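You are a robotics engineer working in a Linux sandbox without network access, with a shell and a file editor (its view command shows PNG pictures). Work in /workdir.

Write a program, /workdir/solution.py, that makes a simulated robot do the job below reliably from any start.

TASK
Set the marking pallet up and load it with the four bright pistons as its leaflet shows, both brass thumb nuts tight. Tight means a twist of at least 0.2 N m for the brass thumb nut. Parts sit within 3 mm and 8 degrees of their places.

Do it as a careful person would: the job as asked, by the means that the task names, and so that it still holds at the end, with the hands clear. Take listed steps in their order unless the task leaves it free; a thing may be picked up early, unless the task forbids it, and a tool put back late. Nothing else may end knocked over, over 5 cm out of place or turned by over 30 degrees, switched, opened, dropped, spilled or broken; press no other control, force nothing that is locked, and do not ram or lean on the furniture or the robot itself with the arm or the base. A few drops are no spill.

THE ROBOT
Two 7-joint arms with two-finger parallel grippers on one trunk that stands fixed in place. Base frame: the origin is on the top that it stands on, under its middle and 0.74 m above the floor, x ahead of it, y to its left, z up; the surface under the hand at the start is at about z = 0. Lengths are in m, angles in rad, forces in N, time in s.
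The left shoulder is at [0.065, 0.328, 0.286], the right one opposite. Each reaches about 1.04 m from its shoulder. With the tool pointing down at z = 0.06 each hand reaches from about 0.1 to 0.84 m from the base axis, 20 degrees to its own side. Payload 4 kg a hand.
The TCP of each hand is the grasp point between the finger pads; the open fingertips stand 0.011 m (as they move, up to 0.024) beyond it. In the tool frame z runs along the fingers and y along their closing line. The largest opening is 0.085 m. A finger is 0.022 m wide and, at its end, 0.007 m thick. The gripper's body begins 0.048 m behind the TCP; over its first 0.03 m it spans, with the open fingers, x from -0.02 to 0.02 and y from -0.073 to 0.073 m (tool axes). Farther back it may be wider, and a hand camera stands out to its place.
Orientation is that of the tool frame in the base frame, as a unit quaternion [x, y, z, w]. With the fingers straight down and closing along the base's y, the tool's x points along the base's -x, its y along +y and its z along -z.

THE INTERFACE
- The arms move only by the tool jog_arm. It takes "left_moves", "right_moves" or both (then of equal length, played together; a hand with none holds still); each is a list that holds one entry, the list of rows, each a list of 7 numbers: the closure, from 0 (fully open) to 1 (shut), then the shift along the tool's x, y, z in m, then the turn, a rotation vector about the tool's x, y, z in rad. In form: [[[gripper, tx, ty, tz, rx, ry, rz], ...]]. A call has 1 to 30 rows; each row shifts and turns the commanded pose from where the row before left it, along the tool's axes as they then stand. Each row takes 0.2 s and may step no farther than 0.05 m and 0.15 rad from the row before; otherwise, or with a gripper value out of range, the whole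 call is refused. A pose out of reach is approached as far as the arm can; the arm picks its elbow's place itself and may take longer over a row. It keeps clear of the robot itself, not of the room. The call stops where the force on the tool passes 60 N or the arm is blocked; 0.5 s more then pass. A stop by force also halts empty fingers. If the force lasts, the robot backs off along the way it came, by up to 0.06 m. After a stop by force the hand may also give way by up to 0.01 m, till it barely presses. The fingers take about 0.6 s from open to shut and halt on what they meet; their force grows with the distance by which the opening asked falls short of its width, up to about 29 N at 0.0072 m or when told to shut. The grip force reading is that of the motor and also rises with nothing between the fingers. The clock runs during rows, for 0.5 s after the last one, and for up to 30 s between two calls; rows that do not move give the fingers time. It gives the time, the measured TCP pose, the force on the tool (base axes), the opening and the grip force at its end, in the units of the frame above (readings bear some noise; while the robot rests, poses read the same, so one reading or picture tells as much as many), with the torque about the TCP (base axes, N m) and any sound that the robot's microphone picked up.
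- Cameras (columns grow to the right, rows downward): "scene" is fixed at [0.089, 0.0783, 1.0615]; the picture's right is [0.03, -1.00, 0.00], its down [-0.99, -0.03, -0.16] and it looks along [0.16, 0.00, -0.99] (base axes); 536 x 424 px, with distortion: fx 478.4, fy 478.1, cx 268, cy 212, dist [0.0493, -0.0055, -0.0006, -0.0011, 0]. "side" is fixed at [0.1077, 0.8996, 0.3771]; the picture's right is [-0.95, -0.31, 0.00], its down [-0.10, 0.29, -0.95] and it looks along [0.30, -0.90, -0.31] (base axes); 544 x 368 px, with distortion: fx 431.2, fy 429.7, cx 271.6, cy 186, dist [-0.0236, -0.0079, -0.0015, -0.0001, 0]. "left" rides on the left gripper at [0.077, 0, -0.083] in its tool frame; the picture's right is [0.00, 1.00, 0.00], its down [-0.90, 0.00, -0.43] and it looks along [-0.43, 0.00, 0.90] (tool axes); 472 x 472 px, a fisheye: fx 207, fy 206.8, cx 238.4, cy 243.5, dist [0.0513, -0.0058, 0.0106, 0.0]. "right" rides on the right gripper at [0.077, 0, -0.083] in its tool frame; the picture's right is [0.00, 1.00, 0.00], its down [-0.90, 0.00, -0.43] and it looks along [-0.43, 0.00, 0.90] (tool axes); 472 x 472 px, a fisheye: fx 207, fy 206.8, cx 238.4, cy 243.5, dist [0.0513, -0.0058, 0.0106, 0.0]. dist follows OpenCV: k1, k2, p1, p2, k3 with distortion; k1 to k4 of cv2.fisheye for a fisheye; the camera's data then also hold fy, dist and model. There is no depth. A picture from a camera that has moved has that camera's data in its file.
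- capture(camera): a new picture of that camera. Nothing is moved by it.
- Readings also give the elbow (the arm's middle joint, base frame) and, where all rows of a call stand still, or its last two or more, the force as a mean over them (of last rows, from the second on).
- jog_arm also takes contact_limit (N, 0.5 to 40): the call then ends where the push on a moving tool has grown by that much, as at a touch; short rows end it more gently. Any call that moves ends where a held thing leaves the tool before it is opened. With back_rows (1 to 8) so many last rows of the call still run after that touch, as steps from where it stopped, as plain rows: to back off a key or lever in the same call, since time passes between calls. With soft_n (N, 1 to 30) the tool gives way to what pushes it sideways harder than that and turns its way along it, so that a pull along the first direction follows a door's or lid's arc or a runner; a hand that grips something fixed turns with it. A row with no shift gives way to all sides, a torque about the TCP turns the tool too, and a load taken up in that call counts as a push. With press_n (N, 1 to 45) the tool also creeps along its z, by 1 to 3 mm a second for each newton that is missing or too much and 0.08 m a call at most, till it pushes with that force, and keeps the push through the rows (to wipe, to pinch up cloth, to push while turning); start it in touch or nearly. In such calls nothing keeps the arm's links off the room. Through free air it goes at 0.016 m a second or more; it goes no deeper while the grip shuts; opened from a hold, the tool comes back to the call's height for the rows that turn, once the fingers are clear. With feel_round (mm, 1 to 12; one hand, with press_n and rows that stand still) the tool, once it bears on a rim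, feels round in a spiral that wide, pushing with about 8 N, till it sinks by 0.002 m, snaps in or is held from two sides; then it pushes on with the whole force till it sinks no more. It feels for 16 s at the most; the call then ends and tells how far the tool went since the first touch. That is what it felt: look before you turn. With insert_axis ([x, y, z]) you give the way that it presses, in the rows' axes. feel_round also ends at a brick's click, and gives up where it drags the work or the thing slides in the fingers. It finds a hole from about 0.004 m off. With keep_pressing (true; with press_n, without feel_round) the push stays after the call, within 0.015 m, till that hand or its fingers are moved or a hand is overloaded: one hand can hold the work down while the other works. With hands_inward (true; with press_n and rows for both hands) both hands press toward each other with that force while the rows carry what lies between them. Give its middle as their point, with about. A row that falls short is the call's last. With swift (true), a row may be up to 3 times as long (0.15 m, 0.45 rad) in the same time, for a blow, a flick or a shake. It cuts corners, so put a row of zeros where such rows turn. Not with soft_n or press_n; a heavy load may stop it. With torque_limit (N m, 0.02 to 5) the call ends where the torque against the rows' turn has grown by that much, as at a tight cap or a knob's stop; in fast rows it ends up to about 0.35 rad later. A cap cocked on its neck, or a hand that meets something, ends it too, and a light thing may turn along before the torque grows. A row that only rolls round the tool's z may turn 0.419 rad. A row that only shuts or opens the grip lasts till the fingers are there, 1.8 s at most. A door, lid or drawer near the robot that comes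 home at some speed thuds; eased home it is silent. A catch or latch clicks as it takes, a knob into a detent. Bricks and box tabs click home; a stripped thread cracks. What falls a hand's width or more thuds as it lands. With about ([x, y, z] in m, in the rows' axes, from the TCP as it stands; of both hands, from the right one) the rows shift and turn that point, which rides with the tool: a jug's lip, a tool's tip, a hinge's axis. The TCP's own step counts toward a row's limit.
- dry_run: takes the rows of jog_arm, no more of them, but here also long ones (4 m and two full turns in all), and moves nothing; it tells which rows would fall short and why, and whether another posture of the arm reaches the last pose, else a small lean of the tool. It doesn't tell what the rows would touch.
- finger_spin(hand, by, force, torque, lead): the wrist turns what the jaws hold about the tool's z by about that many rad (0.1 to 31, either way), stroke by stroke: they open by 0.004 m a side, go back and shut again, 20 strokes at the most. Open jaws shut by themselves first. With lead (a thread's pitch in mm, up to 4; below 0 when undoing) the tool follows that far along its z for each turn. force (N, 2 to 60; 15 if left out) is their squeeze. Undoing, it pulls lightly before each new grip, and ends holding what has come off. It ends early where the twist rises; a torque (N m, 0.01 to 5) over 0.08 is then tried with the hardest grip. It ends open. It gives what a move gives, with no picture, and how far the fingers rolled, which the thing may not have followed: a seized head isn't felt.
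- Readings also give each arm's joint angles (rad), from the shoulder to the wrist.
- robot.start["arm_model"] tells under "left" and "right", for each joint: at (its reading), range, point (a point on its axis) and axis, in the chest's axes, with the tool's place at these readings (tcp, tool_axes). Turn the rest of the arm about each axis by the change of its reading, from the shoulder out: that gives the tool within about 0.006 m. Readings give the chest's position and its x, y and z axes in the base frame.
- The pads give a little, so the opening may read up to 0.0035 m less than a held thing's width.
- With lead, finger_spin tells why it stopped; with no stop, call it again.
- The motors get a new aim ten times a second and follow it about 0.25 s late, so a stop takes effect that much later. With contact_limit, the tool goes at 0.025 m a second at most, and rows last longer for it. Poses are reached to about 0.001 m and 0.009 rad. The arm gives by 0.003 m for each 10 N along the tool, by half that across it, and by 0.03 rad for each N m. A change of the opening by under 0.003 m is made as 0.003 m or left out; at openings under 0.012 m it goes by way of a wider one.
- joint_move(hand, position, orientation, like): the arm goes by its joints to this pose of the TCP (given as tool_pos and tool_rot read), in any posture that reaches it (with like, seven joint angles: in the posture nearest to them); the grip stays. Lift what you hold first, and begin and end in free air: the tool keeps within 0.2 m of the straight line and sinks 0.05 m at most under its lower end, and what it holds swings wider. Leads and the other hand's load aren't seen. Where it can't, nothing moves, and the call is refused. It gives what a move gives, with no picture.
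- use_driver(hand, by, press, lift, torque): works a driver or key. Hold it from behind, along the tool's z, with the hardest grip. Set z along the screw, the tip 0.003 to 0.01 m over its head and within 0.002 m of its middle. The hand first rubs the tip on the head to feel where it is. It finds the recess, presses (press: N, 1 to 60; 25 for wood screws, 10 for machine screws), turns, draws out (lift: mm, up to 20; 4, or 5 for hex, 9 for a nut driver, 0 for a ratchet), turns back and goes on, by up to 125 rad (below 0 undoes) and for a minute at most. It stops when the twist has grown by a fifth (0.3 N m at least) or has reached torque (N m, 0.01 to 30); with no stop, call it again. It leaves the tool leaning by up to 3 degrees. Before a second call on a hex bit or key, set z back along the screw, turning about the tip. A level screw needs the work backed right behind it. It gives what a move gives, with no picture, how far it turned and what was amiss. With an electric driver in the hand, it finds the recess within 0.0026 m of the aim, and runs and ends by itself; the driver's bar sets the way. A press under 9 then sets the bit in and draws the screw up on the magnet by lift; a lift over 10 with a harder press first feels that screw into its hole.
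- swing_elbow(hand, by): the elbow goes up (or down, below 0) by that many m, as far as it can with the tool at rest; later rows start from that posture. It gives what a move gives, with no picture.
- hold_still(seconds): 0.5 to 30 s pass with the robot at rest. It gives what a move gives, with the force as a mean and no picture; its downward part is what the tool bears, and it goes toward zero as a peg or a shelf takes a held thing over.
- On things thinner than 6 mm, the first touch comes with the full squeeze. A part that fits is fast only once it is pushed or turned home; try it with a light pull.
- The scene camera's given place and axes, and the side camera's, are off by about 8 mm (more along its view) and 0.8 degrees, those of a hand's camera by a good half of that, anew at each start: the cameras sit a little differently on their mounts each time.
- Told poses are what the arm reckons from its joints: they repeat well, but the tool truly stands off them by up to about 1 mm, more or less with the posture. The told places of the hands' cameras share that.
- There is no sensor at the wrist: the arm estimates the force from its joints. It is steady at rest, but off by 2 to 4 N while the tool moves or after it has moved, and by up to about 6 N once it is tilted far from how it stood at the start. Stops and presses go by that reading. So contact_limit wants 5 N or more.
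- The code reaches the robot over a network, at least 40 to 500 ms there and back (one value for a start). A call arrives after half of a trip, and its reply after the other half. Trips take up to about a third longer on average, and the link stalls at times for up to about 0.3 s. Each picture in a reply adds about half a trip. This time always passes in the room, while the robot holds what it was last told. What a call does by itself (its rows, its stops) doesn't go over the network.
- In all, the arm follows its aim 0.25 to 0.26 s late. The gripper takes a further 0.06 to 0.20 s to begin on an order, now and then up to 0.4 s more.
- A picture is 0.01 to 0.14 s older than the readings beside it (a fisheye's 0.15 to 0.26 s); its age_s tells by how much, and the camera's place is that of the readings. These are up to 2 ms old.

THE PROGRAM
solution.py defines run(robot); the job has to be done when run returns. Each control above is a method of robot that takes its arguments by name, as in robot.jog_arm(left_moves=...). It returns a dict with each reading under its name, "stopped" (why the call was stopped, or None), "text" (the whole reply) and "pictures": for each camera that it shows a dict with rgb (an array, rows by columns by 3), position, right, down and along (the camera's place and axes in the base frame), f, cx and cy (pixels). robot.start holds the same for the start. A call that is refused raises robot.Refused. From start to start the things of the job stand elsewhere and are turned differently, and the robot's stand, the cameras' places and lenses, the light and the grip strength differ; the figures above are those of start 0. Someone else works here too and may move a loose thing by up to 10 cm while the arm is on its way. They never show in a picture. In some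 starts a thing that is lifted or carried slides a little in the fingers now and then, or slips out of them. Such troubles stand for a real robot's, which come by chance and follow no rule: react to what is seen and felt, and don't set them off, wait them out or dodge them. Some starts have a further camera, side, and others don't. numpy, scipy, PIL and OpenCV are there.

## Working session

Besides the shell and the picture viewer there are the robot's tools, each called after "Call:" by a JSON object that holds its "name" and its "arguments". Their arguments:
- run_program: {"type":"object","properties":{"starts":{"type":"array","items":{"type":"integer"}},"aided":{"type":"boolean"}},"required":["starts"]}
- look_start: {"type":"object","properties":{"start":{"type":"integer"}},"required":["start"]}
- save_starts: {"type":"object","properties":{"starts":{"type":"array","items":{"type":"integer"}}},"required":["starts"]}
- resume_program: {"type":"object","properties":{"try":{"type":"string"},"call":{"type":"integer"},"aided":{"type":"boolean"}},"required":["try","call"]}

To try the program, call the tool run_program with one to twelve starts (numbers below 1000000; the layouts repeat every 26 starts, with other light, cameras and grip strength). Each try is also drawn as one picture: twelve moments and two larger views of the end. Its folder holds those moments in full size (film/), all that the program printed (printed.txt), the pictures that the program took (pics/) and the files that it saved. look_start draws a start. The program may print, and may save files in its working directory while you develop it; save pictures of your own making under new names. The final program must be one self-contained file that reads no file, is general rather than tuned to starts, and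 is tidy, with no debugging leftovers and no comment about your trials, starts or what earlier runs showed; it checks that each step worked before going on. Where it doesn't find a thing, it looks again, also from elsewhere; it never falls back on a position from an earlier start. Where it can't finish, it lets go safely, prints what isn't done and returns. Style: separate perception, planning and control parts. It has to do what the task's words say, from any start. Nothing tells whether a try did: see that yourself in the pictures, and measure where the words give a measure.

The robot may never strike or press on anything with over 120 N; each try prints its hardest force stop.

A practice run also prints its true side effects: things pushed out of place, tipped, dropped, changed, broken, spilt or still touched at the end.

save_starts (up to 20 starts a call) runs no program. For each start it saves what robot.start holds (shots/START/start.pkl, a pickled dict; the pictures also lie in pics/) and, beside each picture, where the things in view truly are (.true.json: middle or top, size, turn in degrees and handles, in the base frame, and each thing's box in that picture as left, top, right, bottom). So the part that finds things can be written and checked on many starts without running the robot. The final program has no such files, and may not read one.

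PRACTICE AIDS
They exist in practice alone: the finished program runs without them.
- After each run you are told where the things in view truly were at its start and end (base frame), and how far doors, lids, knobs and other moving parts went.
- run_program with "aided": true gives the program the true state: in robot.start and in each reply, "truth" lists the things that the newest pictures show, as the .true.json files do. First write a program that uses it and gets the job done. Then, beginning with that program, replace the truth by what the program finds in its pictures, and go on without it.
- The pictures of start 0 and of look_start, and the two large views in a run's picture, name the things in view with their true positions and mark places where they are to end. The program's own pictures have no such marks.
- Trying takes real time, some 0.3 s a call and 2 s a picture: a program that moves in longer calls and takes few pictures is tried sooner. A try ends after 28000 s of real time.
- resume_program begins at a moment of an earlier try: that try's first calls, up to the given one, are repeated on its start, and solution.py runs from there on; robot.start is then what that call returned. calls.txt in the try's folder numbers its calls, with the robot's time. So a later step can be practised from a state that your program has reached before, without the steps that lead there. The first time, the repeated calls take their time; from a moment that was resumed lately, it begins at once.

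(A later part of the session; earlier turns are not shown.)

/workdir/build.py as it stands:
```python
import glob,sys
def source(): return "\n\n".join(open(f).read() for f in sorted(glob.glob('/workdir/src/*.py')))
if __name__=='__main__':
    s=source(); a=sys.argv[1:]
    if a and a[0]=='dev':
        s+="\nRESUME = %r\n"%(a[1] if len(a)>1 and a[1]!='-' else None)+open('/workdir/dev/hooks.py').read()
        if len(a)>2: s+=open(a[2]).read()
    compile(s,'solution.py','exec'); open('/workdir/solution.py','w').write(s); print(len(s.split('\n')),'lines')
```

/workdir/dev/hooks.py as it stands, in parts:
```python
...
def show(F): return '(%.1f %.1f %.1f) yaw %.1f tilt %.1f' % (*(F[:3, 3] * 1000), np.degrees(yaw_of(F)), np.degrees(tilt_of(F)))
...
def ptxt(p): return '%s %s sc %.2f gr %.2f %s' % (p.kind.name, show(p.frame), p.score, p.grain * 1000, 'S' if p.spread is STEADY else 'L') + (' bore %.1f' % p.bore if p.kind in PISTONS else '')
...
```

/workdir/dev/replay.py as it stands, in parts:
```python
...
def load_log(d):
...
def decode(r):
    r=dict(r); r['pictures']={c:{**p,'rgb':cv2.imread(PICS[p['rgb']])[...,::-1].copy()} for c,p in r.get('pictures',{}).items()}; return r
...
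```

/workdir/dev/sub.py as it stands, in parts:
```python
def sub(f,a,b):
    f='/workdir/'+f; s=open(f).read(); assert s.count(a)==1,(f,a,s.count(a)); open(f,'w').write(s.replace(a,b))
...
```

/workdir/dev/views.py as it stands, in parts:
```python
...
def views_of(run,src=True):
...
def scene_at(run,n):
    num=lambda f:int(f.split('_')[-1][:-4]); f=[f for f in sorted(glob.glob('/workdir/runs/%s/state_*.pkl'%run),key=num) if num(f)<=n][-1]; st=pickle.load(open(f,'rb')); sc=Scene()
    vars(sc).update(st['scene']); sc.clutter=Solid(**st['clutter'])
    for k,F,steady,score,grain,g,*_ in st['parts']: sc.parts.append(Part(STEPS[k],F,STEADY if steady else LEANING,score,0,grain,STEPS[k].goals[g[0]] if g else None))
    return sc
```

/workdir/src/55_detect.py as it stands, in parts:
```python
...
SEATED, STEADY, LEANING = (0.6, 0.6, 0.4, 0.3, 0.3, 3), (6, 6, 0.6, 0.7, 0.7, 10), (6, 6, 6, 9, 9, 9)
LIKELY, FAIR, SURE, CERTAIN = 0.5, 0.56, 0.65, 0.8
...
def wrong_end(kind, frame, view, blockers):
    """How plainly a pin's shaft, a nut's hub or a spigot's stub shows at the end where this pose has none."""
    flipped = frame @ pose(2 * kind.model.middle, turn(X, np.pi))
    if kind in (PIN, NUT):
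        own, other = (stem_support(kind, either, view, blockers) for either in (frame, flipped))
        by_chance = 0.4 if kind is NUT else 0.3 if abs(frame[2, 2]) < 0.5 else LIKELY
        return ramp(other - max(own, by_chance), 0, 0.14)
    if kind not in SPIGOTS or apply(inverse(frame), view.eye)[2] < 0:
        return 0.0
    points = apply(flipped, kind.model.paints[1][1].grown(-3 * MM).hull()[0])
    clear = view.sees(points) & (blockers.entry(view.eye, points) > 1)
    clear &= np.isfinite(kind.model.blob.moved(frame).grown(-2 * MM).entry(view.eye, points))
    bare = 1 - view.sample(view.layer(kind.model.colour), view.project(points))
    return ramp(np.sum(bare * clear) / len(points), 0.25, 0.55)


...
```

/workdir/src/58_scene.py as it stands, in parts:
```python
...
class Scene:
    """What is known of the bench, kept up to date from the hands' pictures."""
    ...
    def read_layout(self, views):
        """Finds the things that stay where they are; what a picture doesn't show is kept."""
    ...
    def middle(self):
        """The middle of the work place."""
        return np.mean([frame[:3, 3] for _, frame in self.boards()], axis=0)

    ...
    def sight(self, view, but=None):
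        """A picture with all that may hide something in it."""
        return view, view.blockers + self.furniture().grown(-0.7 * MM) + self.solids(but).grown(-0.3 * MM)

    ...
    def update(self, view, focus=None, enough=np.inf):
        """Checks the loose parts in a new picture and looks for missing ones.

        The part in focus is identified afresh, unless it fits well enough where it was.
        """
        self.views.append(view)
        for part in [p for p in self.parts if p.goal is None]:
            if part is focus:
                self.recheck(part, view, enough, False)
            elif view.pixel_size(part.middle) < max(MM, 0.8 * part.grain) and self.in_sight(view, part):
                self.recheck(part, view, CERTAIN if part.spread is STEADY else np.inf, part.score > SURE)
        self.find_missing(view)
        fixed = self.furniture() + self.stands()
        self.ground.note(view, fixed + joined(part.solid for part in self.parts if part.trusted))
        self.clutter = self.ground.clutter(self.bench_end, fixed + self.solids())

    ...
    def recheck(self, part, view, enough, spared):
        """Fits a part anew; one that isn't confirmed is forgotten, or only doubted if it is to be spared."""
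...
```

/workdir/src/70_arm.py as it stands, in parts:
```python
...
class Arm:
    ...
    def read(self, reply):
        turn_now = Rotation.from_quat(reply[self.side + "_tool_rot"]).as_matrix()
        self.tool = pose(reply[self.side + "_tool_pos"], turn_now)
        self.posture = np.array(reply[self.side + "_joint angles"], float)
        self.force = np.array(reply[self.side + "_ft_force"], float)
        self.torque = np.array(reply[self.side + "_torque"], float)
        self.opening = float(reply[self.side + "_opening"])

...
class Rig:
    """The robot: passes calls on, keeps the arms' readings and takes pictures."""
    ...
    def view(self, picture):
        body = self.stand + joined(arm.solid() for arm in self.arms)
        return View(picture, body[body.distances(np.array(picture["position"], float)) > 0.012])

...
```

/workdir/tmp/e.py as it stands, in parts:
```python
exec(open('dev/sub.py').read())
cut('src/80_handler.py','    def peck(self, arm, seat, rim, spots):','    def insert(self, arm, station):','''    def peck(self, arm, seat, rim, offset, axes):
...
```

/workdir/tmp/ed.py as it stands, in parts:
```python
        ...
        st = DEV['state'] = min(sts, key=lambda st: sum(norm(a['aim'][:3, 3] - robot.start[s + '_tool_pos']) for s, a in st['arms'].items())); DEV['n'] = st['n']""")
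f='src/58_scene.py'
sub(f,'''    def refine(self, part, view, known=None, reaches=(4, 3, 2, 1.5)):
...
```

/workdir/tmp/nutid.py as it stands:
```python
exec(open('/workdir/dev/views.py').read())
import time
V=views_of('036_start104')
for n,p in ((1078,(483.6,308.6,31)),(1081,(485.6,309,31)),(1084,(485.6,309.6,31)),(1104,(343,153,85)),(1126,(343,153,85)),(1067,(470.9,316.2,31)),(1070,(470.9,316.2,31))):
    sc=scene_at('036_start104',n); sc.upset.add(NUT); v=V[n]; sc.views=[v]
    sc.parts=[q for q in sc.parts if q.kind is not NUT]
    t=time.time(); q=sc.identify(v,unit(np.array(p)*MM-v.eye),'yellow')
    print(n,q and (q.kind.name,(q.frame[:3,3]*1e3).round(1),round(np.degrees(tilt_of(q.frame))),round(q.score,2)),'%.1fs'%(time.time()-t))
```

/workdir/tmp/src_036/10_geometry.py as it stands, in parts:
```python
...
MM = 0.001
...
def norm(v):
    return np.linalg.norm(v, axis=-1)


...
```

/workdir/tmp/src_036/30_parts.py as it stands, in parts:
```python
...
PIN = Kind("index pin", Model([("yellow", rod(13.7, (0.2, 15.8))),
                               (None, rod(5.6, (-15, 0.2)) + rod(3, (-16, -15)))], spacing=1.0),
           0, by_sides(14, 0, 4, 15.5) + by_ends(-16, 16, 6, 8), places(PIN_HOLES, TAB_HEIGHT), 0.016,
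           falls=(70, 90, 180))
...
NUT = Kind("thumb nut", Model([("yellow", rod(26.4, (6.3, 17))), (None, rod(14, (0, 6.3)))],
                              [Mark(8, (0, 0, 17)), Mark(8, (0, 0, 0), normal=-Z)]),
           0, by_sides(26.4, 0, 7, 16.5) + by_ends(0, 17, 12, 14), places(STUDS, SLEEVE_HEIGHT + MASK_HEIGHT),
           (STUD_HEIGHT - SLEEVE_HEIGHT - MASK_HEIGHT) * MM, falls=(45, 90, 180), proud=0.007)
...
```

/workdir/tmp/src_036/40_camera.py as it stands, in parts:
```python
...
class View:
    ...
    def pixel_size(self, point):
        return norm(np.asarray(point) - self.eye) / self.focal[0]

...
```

```bash
cd /workdir && for f in tmp/r1_old tmp/r1; do echo $f; grep -A22 "^035_start86\|^029_start52\|^031_start73" $f | grep "views\|nut\|blue" | cut -c1-130; done; grep -A22 "^036_start117" tmp/r2 | grep "spigot" | cut -c1-130; sed -n '/== SURVEY/,/== STATE/p' runs/036_start117/printed.txt | grep spigot
```

```text
tmp/r1_old
035_start86 8 views 12 s kit (361.9 597.5 20.0) yaw 89.9 tilt 0.0 missing [] leads []
   blue spigot    (324.0 562.1 20.5) yaw -0.1 tilt 0.5 sc 0.89 gr 1.20 L err [-1.  -1.1  0.4] yaw -0.1 tilt 0.5
   blue spigot    (223.1 704.9 14.0) yaw 82.6 tilt 33.5 sc 0.85 gr 1.46 L err [ 0.1 -2.5  0.7] yaw 1.6 tilt 3.5
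   thumb nut      (484.1 612.8 20.0) yaw -0.6 tilt 0.0 sc 0.98 gr 1.24 S 
   thumb nut      (484.6 668.7 20.0) yaw 1.2 tilt 0.0 sc 0.91 gr 1.28 S 
034_start100 7 views 13 s kit (363.9 298.2 20.0) yaw 90.1 tilt 0.0 missing [] leads []
   blue spigot    (326.1 262.7 20.0) yaw -0.4 tilt 0.0 sc 0.82 gr 1.33 S err [ 1.  -0.5 -0. ] yaw -0.4 tilt 0.0
   blue spigot    (202.5 366.2 12.2) yaw -21.3 tilt 28.4 sc 0.81 gr 1.64 L err [ 2.2 -2.   0.5] yaw 0.7 tilt 2.4
031_start73 8 views 16 s kit (299.7 757.4 20.0) yaw 89.6 tilt 0.0 missing [] leads []
   blue spigot    (262.0 722.5 20.6) yaw -1.1 tilt 1.7 sc 0.84 gr 1.35 L err [ 0.5 -0.7  0.4] yaw -1.1 tilt 1.7
   blue spigot    (143.6 825.9 15.9) yaw -128.2 tilt 20.1 sc 0.89 gr 1.40 L err [ 1.3 -0.4 -0. ] yaw -1.2 tilt 0.1
   thumb nut      (422.8 772.1 20.0) yaw -0.7 tilt 0.0 sc 0.98 gr 1.21 S 
   thumb nut      (423.1 827.7 20.0) yaw 0.6 tilt 0.0 sc 0.92 gr 1.26 S 
029_start52 14 views 31 s kit (346.8 302.9 20.0) yaw 89.2 tilt 0.0 missing [] leads []
   blue spigot    (152.6 112.2 10.0) yaw -122.6 tilt 0.0 sc 0.90 gr 1.32 S err [-1.7 -0.3 -0. ] yaw 0.4 tilt 0.0
   blue spigot    (175.3 358.3 10.0) yaw 162.1 tilt 0.0 sc 0.89 gr 1.08 S err [ 0.  -0.1 -0. ] yaw 1.1 tilt 0.0
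   thumb nut      (470.3 316.7 20.0) yaw -0.2 tilt 0.0 sc 0.99 gr 1.25 S 
   thumb nut      (471.2 372.7 20.0) yaw 0.7 tilt 0.0 sc 0.90 gr 1.29 S 
tmp/r1
035_start86 8 views 15 s kit (361.9 597.5 20.0) yaw 89.9 tilt 0.0 missing ['thumb nut'] leads []
   blue spigot    (324.0 562.1 20.5) yaw -0.1 tilt 0.5 sc 0.89 gr 1.21 L err [-1.  -1.1  0.4] yaw -0.1 tilt 0.5
   blue spigot    (223.1 704.9 14.0) yaw 82.6 tilt 33.5 sc 0.86 gr 1.45 L err [ 0.1 -2.5  0.8] yaw 1.6 tilt 3.5
   thumb nut      (483.6 621.2 24.9) yaw 7.0 tilt 45.0 sc 0.84 gr 1.23 S 
   thumb nut      (484.6 668.7 20.0) yaw 1.3 tilt 0.0 sc 0.90 gr 1.28 S 
034_start100 7 views 16 s kit (363.9 298.2 20.0) yaw 90.1 tilt 0.0 missing [] leads []
   blue spigot    (326.1 262.7 20.0) yaw -0.3 tilt 0.0 sc 0.83 gr 1.33 S err [ 1.  -0.5 -0. ] yaw -0.3 tilt 0.0
   blue spigot    (202.5 366.3 12.2) yaw -21.3 tilt 28.4 sc 0.81 gr 1.62 L err [ 2.3 -1.9  0.5] yaw 0.7 tilt 2.4
031_start73 8 views 19 s kit (299.7 757.4 20.0) yaw 89.6 tilt 0.0 missing ['blue spigot'] leads []
   blue spigot    (261.2 722.4 20.0) yaw -1.0 tilt 5.2 sc 0.75 gr 1.50 L err [ 0.6 -0.6  0.2] yaw -1.0 tilt 5.2
   blue spigot    (143.6 826.0 15.7) yaw -128.1 tilt 20.1 sc 0.88 gr 1.38 L err [ 1.2 -0.4 -0.2] yaw -1.1 tilt 0.1
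   thumb nut      (422.8 772.1 20.0) yaw -0.7 tilt 0.0 sc 0.94 gr 1.21 S 
   thumb nut      (423.1 827.7 20.0) yaw 0.6 tilt 0.0 sc 0.92 gr 1.26 S 
029_start52 14 views 32 s kit (346.8 302.9 20.0) yaw 89.2 tilt 0.0 missing ['thumb nut'] leads []
   blue spigot    (152.6 112.2 10.0) yaw -122.6 tilt 0.0 sc 0.90 gr 1.32 S err [-1.7 -0.3 -0. ] yaw 0.4 tilt 0.0
   blue spigot    (175.3 358.3 10.0) yaw 162.1 tilt 0.0 sc 0.89 gr 1.08 S err [ 0.  -0.1 -0. ] yaw 1.1 tilt 0.0
   thumb nut      (466.8 324.0 24.9) yaw 30.9 tilt 45.0 sc 0.81 gr 1.24 S 
   thumb nut      (471.2 372.7 20.0) yaw 0.7 tilt 0.0 sc 0.89 gr 1.29 S 
036_start104 10 views 25 s kit (346.8 302.4 20.0) yaw 89.2 tilt 0.0 missing [] leads []
   blue spigot    (154.1 111.7 10.0) yaw -122.1 tilt 0.0 sc 0.85 gr 1.26 S err [-0.2 -0.8 -0. ] yaw 0.9 tilt 0.0
   blue spigot    (174.9 357.8 10.0) yaw 161.0 tilt 0.0 sc 0.91 gr 1.27 S err [-0.1 -0.7 -0.1] yaw -0.0 tilt 0.0
036_start117 8 views 20 s kit (314.4 847.8 20.0) yaw 90.0 tilt 0.0 missing ['red spigot'] leads []
   blue spigot    (275.9 813.7 20.0) yaw 0.3 tilt 0.0 sc 0.81 gr 1.53 S err [ 0.9  0.6 -0. ] yaw 0.3 tilt 0.0
   blue spigot    (221.0 977.1 11.6) yaw 38.5 tilt 26.7 sc 0.86 gr 1.67 L err [ 1.8 -0.8 -0.1] yaw 3.5 tilt 0.7
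   red spigot     (118.1 840.3 13.1) yaw -18.3 tilt 15.3 sc 0.86 gr 1.69 L err [ 1.3 -1.4  1.4] yaw -0.3 tilt 3.3
   red spigot     (204.5 811.0 22.6) yaw 1.4 tilt 21.2 sc 0.74 gr 1.49 L err [ 3.6 -2.3  1.1] yaw 1.4 tilt 21.2
   blue spigot    (122.0 676.8 11.3) yaw -67.4 tilt 8.1 sc 0.90 gr 1.28 L err [0.1 0.8 0.5] yaw -0.4 tilt 8.1
   blue spigot    (104.6 444.8 10.2) yaw -161.8 tilt 0.9 sc 0.95 gr 0.88 L err [0.9 0.4 0. ] yaw 0.2 tilt 0.9
     blue spigot (276.0 813.1 20.0) yaw 0.1 tilt 0.0 sc 0.97 gr 1.38 S
     blue spigot (221.2 977.0 11.7) yaw 38.5 tilt 26.5 sc 0.86 gr 1.66 L
     red spigot (118.1 840.3 13.1) yaw -18.3 tilt 15.3 sc 0.86 gr 1.69 L
     red spigot (206.5 813.2 20.0) yaw -0.2 tilt 0.0 sc 1.03 gr 1.23 S
== STATE 26 blue spigot
```

```bash
cd /workdir && cat > tmp/dbg.py <<'EOF'
import sys; exec(open('/workdir/dev/views.py').read())
run_=sys.argv[1]; P=np.array([float(x) for x in sys.argv[2:4]])*1e-3
V=views_of(run_); d='/workdir/runs/'+run_
n0=int(sorted(glob.glob(d+'/state_*.pkl'))[0][-7:-4]); old=scene_at(run_,n0)
log=load_log(d); st=decode(log[0][2])
class R: start=st
rig=Rig(R); first=[rig.view(p) for p in st['pictures'].values()]
sc=Scene(); sc.read_layout(first); sc.pallet=old.pallet
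vs=[v for n,v in V.items() if n<=n0]
sc.read_layout(first+vs[:5])
_r=Scene.refine
def r(s,part,view,known=None):
    q=_r(s,part,view,known)
    if norm(q.middle[:2]-P)<.02 and q.score>.55: print('   @',len(s.views),q.kind.name,show(q.frame),'S' if q.spread is STEADY else 'L','sc %.2f edges %.0f gr %.2f wrong %.2f'%(q.score,q.edges,q.grain*1e3,wrong_end(q.kind,q.frame,*s.sight(view,known))))
    return q
Scene.refine=r
for v in vs:
    with contextlib.redirect_stdout(io.StringIO()) as o: sc.update(v)
    print(''.join(l+'\n' for l in o.getvalue().split('\n') if '@' in l),end='')
    print('view',len(sc.views),[ptxt(p) for p in sc.parts if norm(p.middle[:2]-P)<.02])
EOF
python3 tmp/dbg.py 035_start86 484 613 | cut -c1-140; python3 tmp/dbg.py 036_start117 206 813 | cut -c1-140
```

```text
   @ 1 index pin (475.2 606.0 36.0) yaw -0.0 tilt 0.0 S sc 0.60 edges 96 gr 2.08 wrong 0.00
   @ 1 thumb nut (484.5 612.5 20.0) yaw 0.0 tilt 0.0 S sc 0.61 edges 99 gr 2.16 wrong 1.00
   @ 1 thumb nut (490.9 621.1 33.2) yaw -34.7 tilt 90.0 S sc 0.83 edges 95 gr 2.15 wrong 0.00
   @ 1 thumb nut (477.5 601.8 33.2) yaw 144.8 tilt 90.0 S sc 0.71 edges 105 gr 2.15 wrong 0.31
   @ 1 thumb nut (476.8 601.8 35.0) yaw 141.7 tilt 96.3 L sc 0.78 edges 110 gr 2.15 wrong 0.00
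   @ 1 thumb nut (485.4 623.7 33.2) yaw -6.5 tilt 90.0 S sc 0.79 edges 94 gr 2.15 wrong 0.00
   @ 1 thumb nut (486.2 616.7 37.0) yaw -157.7 tilt 180.0 S sc 0.74 edges 97 gr 2.19 wrong 0.00
   @ 1 thumb nut (486.6 619.6 24.9) yaw -19.8 tilt 45.0 S sc 0.61 edges 95 gr 2.15 wrong 1.00
   @ 1 thumb nut (492.3 612.9 24.9) yaw -79.1 tilt 45.0 S sc 0.72 edges 99 gr 2.15 wrong 0.52
   @ 1 thumb nut (479.3 618.1 24.9) yaw 35.0 tilt 45.0 S sc 0.86 edges 99 gr 2.15 wrong 0.00
   @ 1 thumb nut (476.5 602.8 33.2) yaw 137.4 tilt 90.0 S sc 0.56 edges 106 gr 2.15 wrong 0.76
   @ 1 thumb nut (491.9 620.4 33.2) yaw -40.2 tilt 90.0 S sc 0.82 edges 95 gr 2.15 wrong 0.00
   @ 1 index pin (491.4 621.6 28.5) yaw 5.3 tilt 66.6 L sc 0.57 edges 89 gr 2.18 wrong 0.17
   @ 1 index pin (489.0 607.2 26.9) yaw 163.5 tilt 90.0 S sc 0.58 edges 98 gr 2.18 wrong 0.00
   @ 1 index pin (489.0 607.7 29.5) yaw 163.7 tilt 100.3 L sc 0.58 edges 101 gr 2.18 wrong 0.00
   @ 1 index pin (496.9 618.3 26.9) yaw -38.1 tilt 90.0 S sc 0.58 edges 85 gr 2.18 wrong 0.00
   @ 1 index pin (491.6 609.4 35.8) yaw -179.3 tilt 180.0 S sc 0.63 edges 78 gr 2.18 wrong 0.00
   @ 1 index pin (488.5 624.7 27.8) yaw -53.9 tilt 70.0 S sc 0.63 edges 91 gr 2.17 wrong 0.00
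   @ 1 index pin (491.6 623.8 27.8) yaw -69.6 tilt 70.0 S sc 0.63 edges 89 gr 2.18 wrong 0.00
   @ 1 index pin (498.6 612.2 26.9) yaw -144.5 tilt 90.0 S sc 0.60 edges 91 gr 2.20 wrong 0.00
   @ 1 index pin (491.5 625.3 26.9) yaw 10.1 tilt 90.0 S sc 0.64 edges 80 gr 2.20 wrong 0.00
view 1 ['thumb nut (479.3 618.1 24.9) yaw 35.0 tilt 45.0 sc 0.73 gr 2.15 S']
view 2 ['thumb nut (479.3 618.1 24.9) yaw 35.0 tilt 45.0 sc 0.73 gr 2.15 S']
view 3 ['thumb nut (479.3 618.1 24.9) yaw 35.0 tilt 45.0 sc 0.73 gr 2.15 S']
view 4 ['thumb nut (479.3 618.1 24.9) yaw 35.0 tilt 45.0 sc 0.73 gr 2.15 S']
view 5 ['thumb nut (479.3 618.1 24.9) yaw 35.0 tilt 45.0 sc 0.73 gr 2.15 S']
   @ 6 thumb nut (483.6 621.2 24.9) yaw 7.0 tilt 45.0 S sc 0.84 edges 96 gr 1.23 wrong 0.00
view 6 ['thumb nut (483.6 621.2 24.9) yaw 7.0 tilt 45.0 sc 0.84 gr 1.23 S']
view 7 ['thumb nut (483.6 621.2 24.9) yaw 7.0 tilt 45.0 sc 0.84 gr 1.23 S']
view 8 ['thumb nut (483.6 621.2 24.9) yaw 7.0 tilt 45.0 sc 0.84 gr 1.23 S']
   @ 1 red spigot (206.6 812.1 20.0) yaw 0.8 tilt 0.0 S sc 0.84 edges 274 gr 1.98 wrong 0.00
   @ 1 red spigot (207.4 810.4 23.4) yaw 0.8 tilt 1.9 L sc 0.82 edges 255 gr 1.92 wrong 0.00
   @ 1 red spigot (207.9 805.5 31.2) yaw 2.4 tilt 19.9 L sc 0.76 edges 303 gr 1.90 wrong 0.00
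   @ 1 red spigot (208.0 812.1 21.5) yaw -1.9 tilt 12.2 L sc 0.79 edges 282 gr 1.90 wrong 0.00
view 1 ['red spigot (206.6 812.1 20.0) yaw 0.8 tilt 0.0 sc 0.83 gr 1.98 S']
view 2 ['red spigot (206.6 812.1 20.0) yaw 0.8 tilt 0.0 sc 0.83 gr 1.98 S']
view 3 ['red spigot (206.6 812.1 20.0) yaw 0.8 tilt 0.0 sc 0.83 gr 1.98 S']
   @ 4 red spigot (205.8 812.8 20.0) yaw -0.3 tilt 0.0 S sc 0.79 edges 228 gr 1.56 wrong 0.00
   @ 4 red spigot (205.8 812.8 20.0) yaw -0.3 tilt 0.0 S sc 0.79 edges 228 gr 1.56 wrong 0.00
   @ 4 red spigot (204.5 811.0 22.6) yaw 1.4 tilt 21.2 L sc 0.73 edges 269 gr 1.49 wrong 0.00
   @ 4 red spigot (204.8 816.6 16.1) yaw -1.6 tilt 3.8 L sc 0.76 edges 206 gr 1.47 wrong 0.00
view 4 ['red spigot (204.5 811.0 22.6) yaw 1.4 tilt 21.2 sc 0.74 gr 1.49 L']
view 5 ['red spigot (204.5 811.0 22.6) yaw 1.4 tilt 21.2 sc 0.74 gr 1.49 L']
view 6 ['red spigot (204.5 811.0 22.6) yaw 1.4 tilt 21.2 sc 0.74 gr 1.49 L']
view 7 ['red spigot (204.5 811.0 22.6) yaw 1.4 tilt 21.2 sc 0.74 gr 1.49 L']
view 8 ['red spigot (204.5 811.0 22.6) yaw 1.4 tilt 21.2 sc 0.74 gr 1.49 L']
```

```bash
cd /workdir && python3 - <<'EOF'
exec(open('dev/sub.py').read())
sub('src/55_detect.py','''    if kind in (PIN, NUT):
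        own,''','''    if kind is PIN or kind is NUT and view.pixel_size(frame[:3, 3]) < 1.25 * MM:
        own,''')
sub('src/58_scene.py','''                self.recheck(part, view, CERTAIN if part.spread is STEADY else np.inf, part.score > SURE)''','''                stands = part.spread is STEADY and not part.fallen
                self.recheck(part, view, CERTAIN if stands else np.inf, part.score > SURE)''')
EOF
export OMP_NUM_THREADS=1 OPENBLAS_NUM_THREADS=1; (python3 dev/resurvey.py 035_start86 034_start100 031_start73 029_start52 036_start104 036_start105 034_start75 034_start76 > tmp/r1 2>&1) & (python3 dev/resurvey.py 036_start107 036_start111 036_start117 035_start93 030_start62 031_start68 031_start69 034_start82 > tmp/r2 2>&1); wait; python3 dev/rs.py;  python3 tmp/nutid.py 2>&1 | grep -v "^==" | tail; grep -h "nut\|key" tmp/r1 tmp/r2 | grep -v "tilt 0.0" | cut -c1-130
```

```text
035_start86 8 views 13 s kit (361.9 597.5 20.0) yaw 89.9 tilt 0.0 missing [] leads []
034_start100 7 views 14 s kit (363.9 298.2 20.0) yaw 90.1 tilt 0.0 missing [] leads []
031_start73 8 views 18 s kit (299.7 757.4 20.0) yaw 89.6 tilt 0.0 missing ['blue spigot'] leads []
029_start52 14 views 29 s kit (346.8 302.9 20.0) yaw 89.2 tilt 0.0 missing [] leads []
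   red spigot     (487.4 127.1 10.0) yaw -173.4 tilt 0.0 sc 0.96 gr 1.19 S err [0.8 0.2 2.4] yaw 0.6 tilt -12.0
036_start104 10 views 24 s kit (346.8 302.4 20.0) yaw 89.2 tilt 0.0 missing [] leads []
036_start105 9 views 23 s kit (377.5 483.9 20.0) yaw 89.4 tilt 0.0 missing [] leads []
   red spigot     (148.3 502.6 10.0) yaw -32.8 tilt 0.0 sc 0.98 gr 1.46 S err [ 0.6 -0.3  2.4] yaw 0.2 tilt -12.0
034_start75 8 views 16 s kit (363.8 297.8 20.0) yaw 89.9 tilt 0.0 missing [] leads []
034_start76 8 views 15 s kit (312.6 849.3 20.0) yaw 90.1 tilt 0.0 missing [] leads []
036_start107 7 views 19 s kit (312.9 849.5 20.0) yaw 87.1 tilt 0.0 missing [] leads []
036_start111 7 views 15 s kit (312.0 298.9 20.0) yaw 90.1 tilt 0.0 missing [] leads []
036_start117 8 views 17 s kit (314.4 847.8 20.0) yaw 90.0 tilt 0.0 missing ['red spigot'] leads []
   red spigot     (204.5 811.0 22.6) yaw 1.4 tilt 21.2 sc 0.74 gr 1.49 L err [ 3.6 -2.3  1.1] yaw 1.4 tilt 21.2
035_start93 12 views 25 s kit (363.5 597.9 20.0) yaw 90.1 tilt 0.0 missing [] leads []
   blue spigot    (122.0 676.8 11.3) yaw -67.4 tilt 8.1 sc 0.90 gr 1.28 L err [0.1 0.8 0.5] yaw -0.4 tilt 8.1
030_start62 7 views 16 s kit (362.2 598.6 20.0) yaw 90.2 tilt 0.0 missing ['blue spigot'] leads [('yellow', array([0.612, 0.606, 0.02 ]))]
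   blue spigot    (120.6 637.4 14.8) yaw 47.7 tilt 34.7 sc 0.65 gr 2.18 L FALSE
   blue spigot    (126.4 666.6 11.5) yaw 82.5 tilt 16.2 sc 0.65 gr 2.10 L err [24.1  3.7  4.5] yaw 142.5 tilt 16.2
031_start68 11 views 16 s kit (365.1 407.7 20.0) yaw 89.4 tilt 0.0 missing [] leads []
031_start69 12 views 23 s kit (362.8 298.6 20.0) yaw 90.0 tilt 0.0 missing [] leads []
034_start82 8 views 18 s kit (363.4 498.6 20.0) yaw 90.0 tilt 0.0 missing [] leads []
1078 ('thumb nut', array([484.8, 309.2,  37. ]), 180, np.float64(0.78)) 0.3s
1081 ('thumb nut', array([485.4, 308.9,  37. ]), 180, np.float64(0.82)) 0.3s
1084 ('thumb nut', array([485.7, 309.6,  37. ]), 180, np.float64(0.78)) 0.3s
1104 ('thumb nut', array([341.6, 160.2,  70.8]), 38, np.float64(0.76)) 0.3s
1126 ('thumb nut', array([342.2, 155.6,  91.4]), 175, np.float64(0.79)) 0.3s
1067 ('thumb nut', array([471.1, 315.7,  20. ]), 0, np.float64(0.82)) 0.3s
1070 ('thumb nut', array([470.9, 315.8,  20. ]), 0, np.float64(0.85)) 0.3s
```

```bash
cd /workdir && python3 build.py dev
```

```text
3170 lines
```

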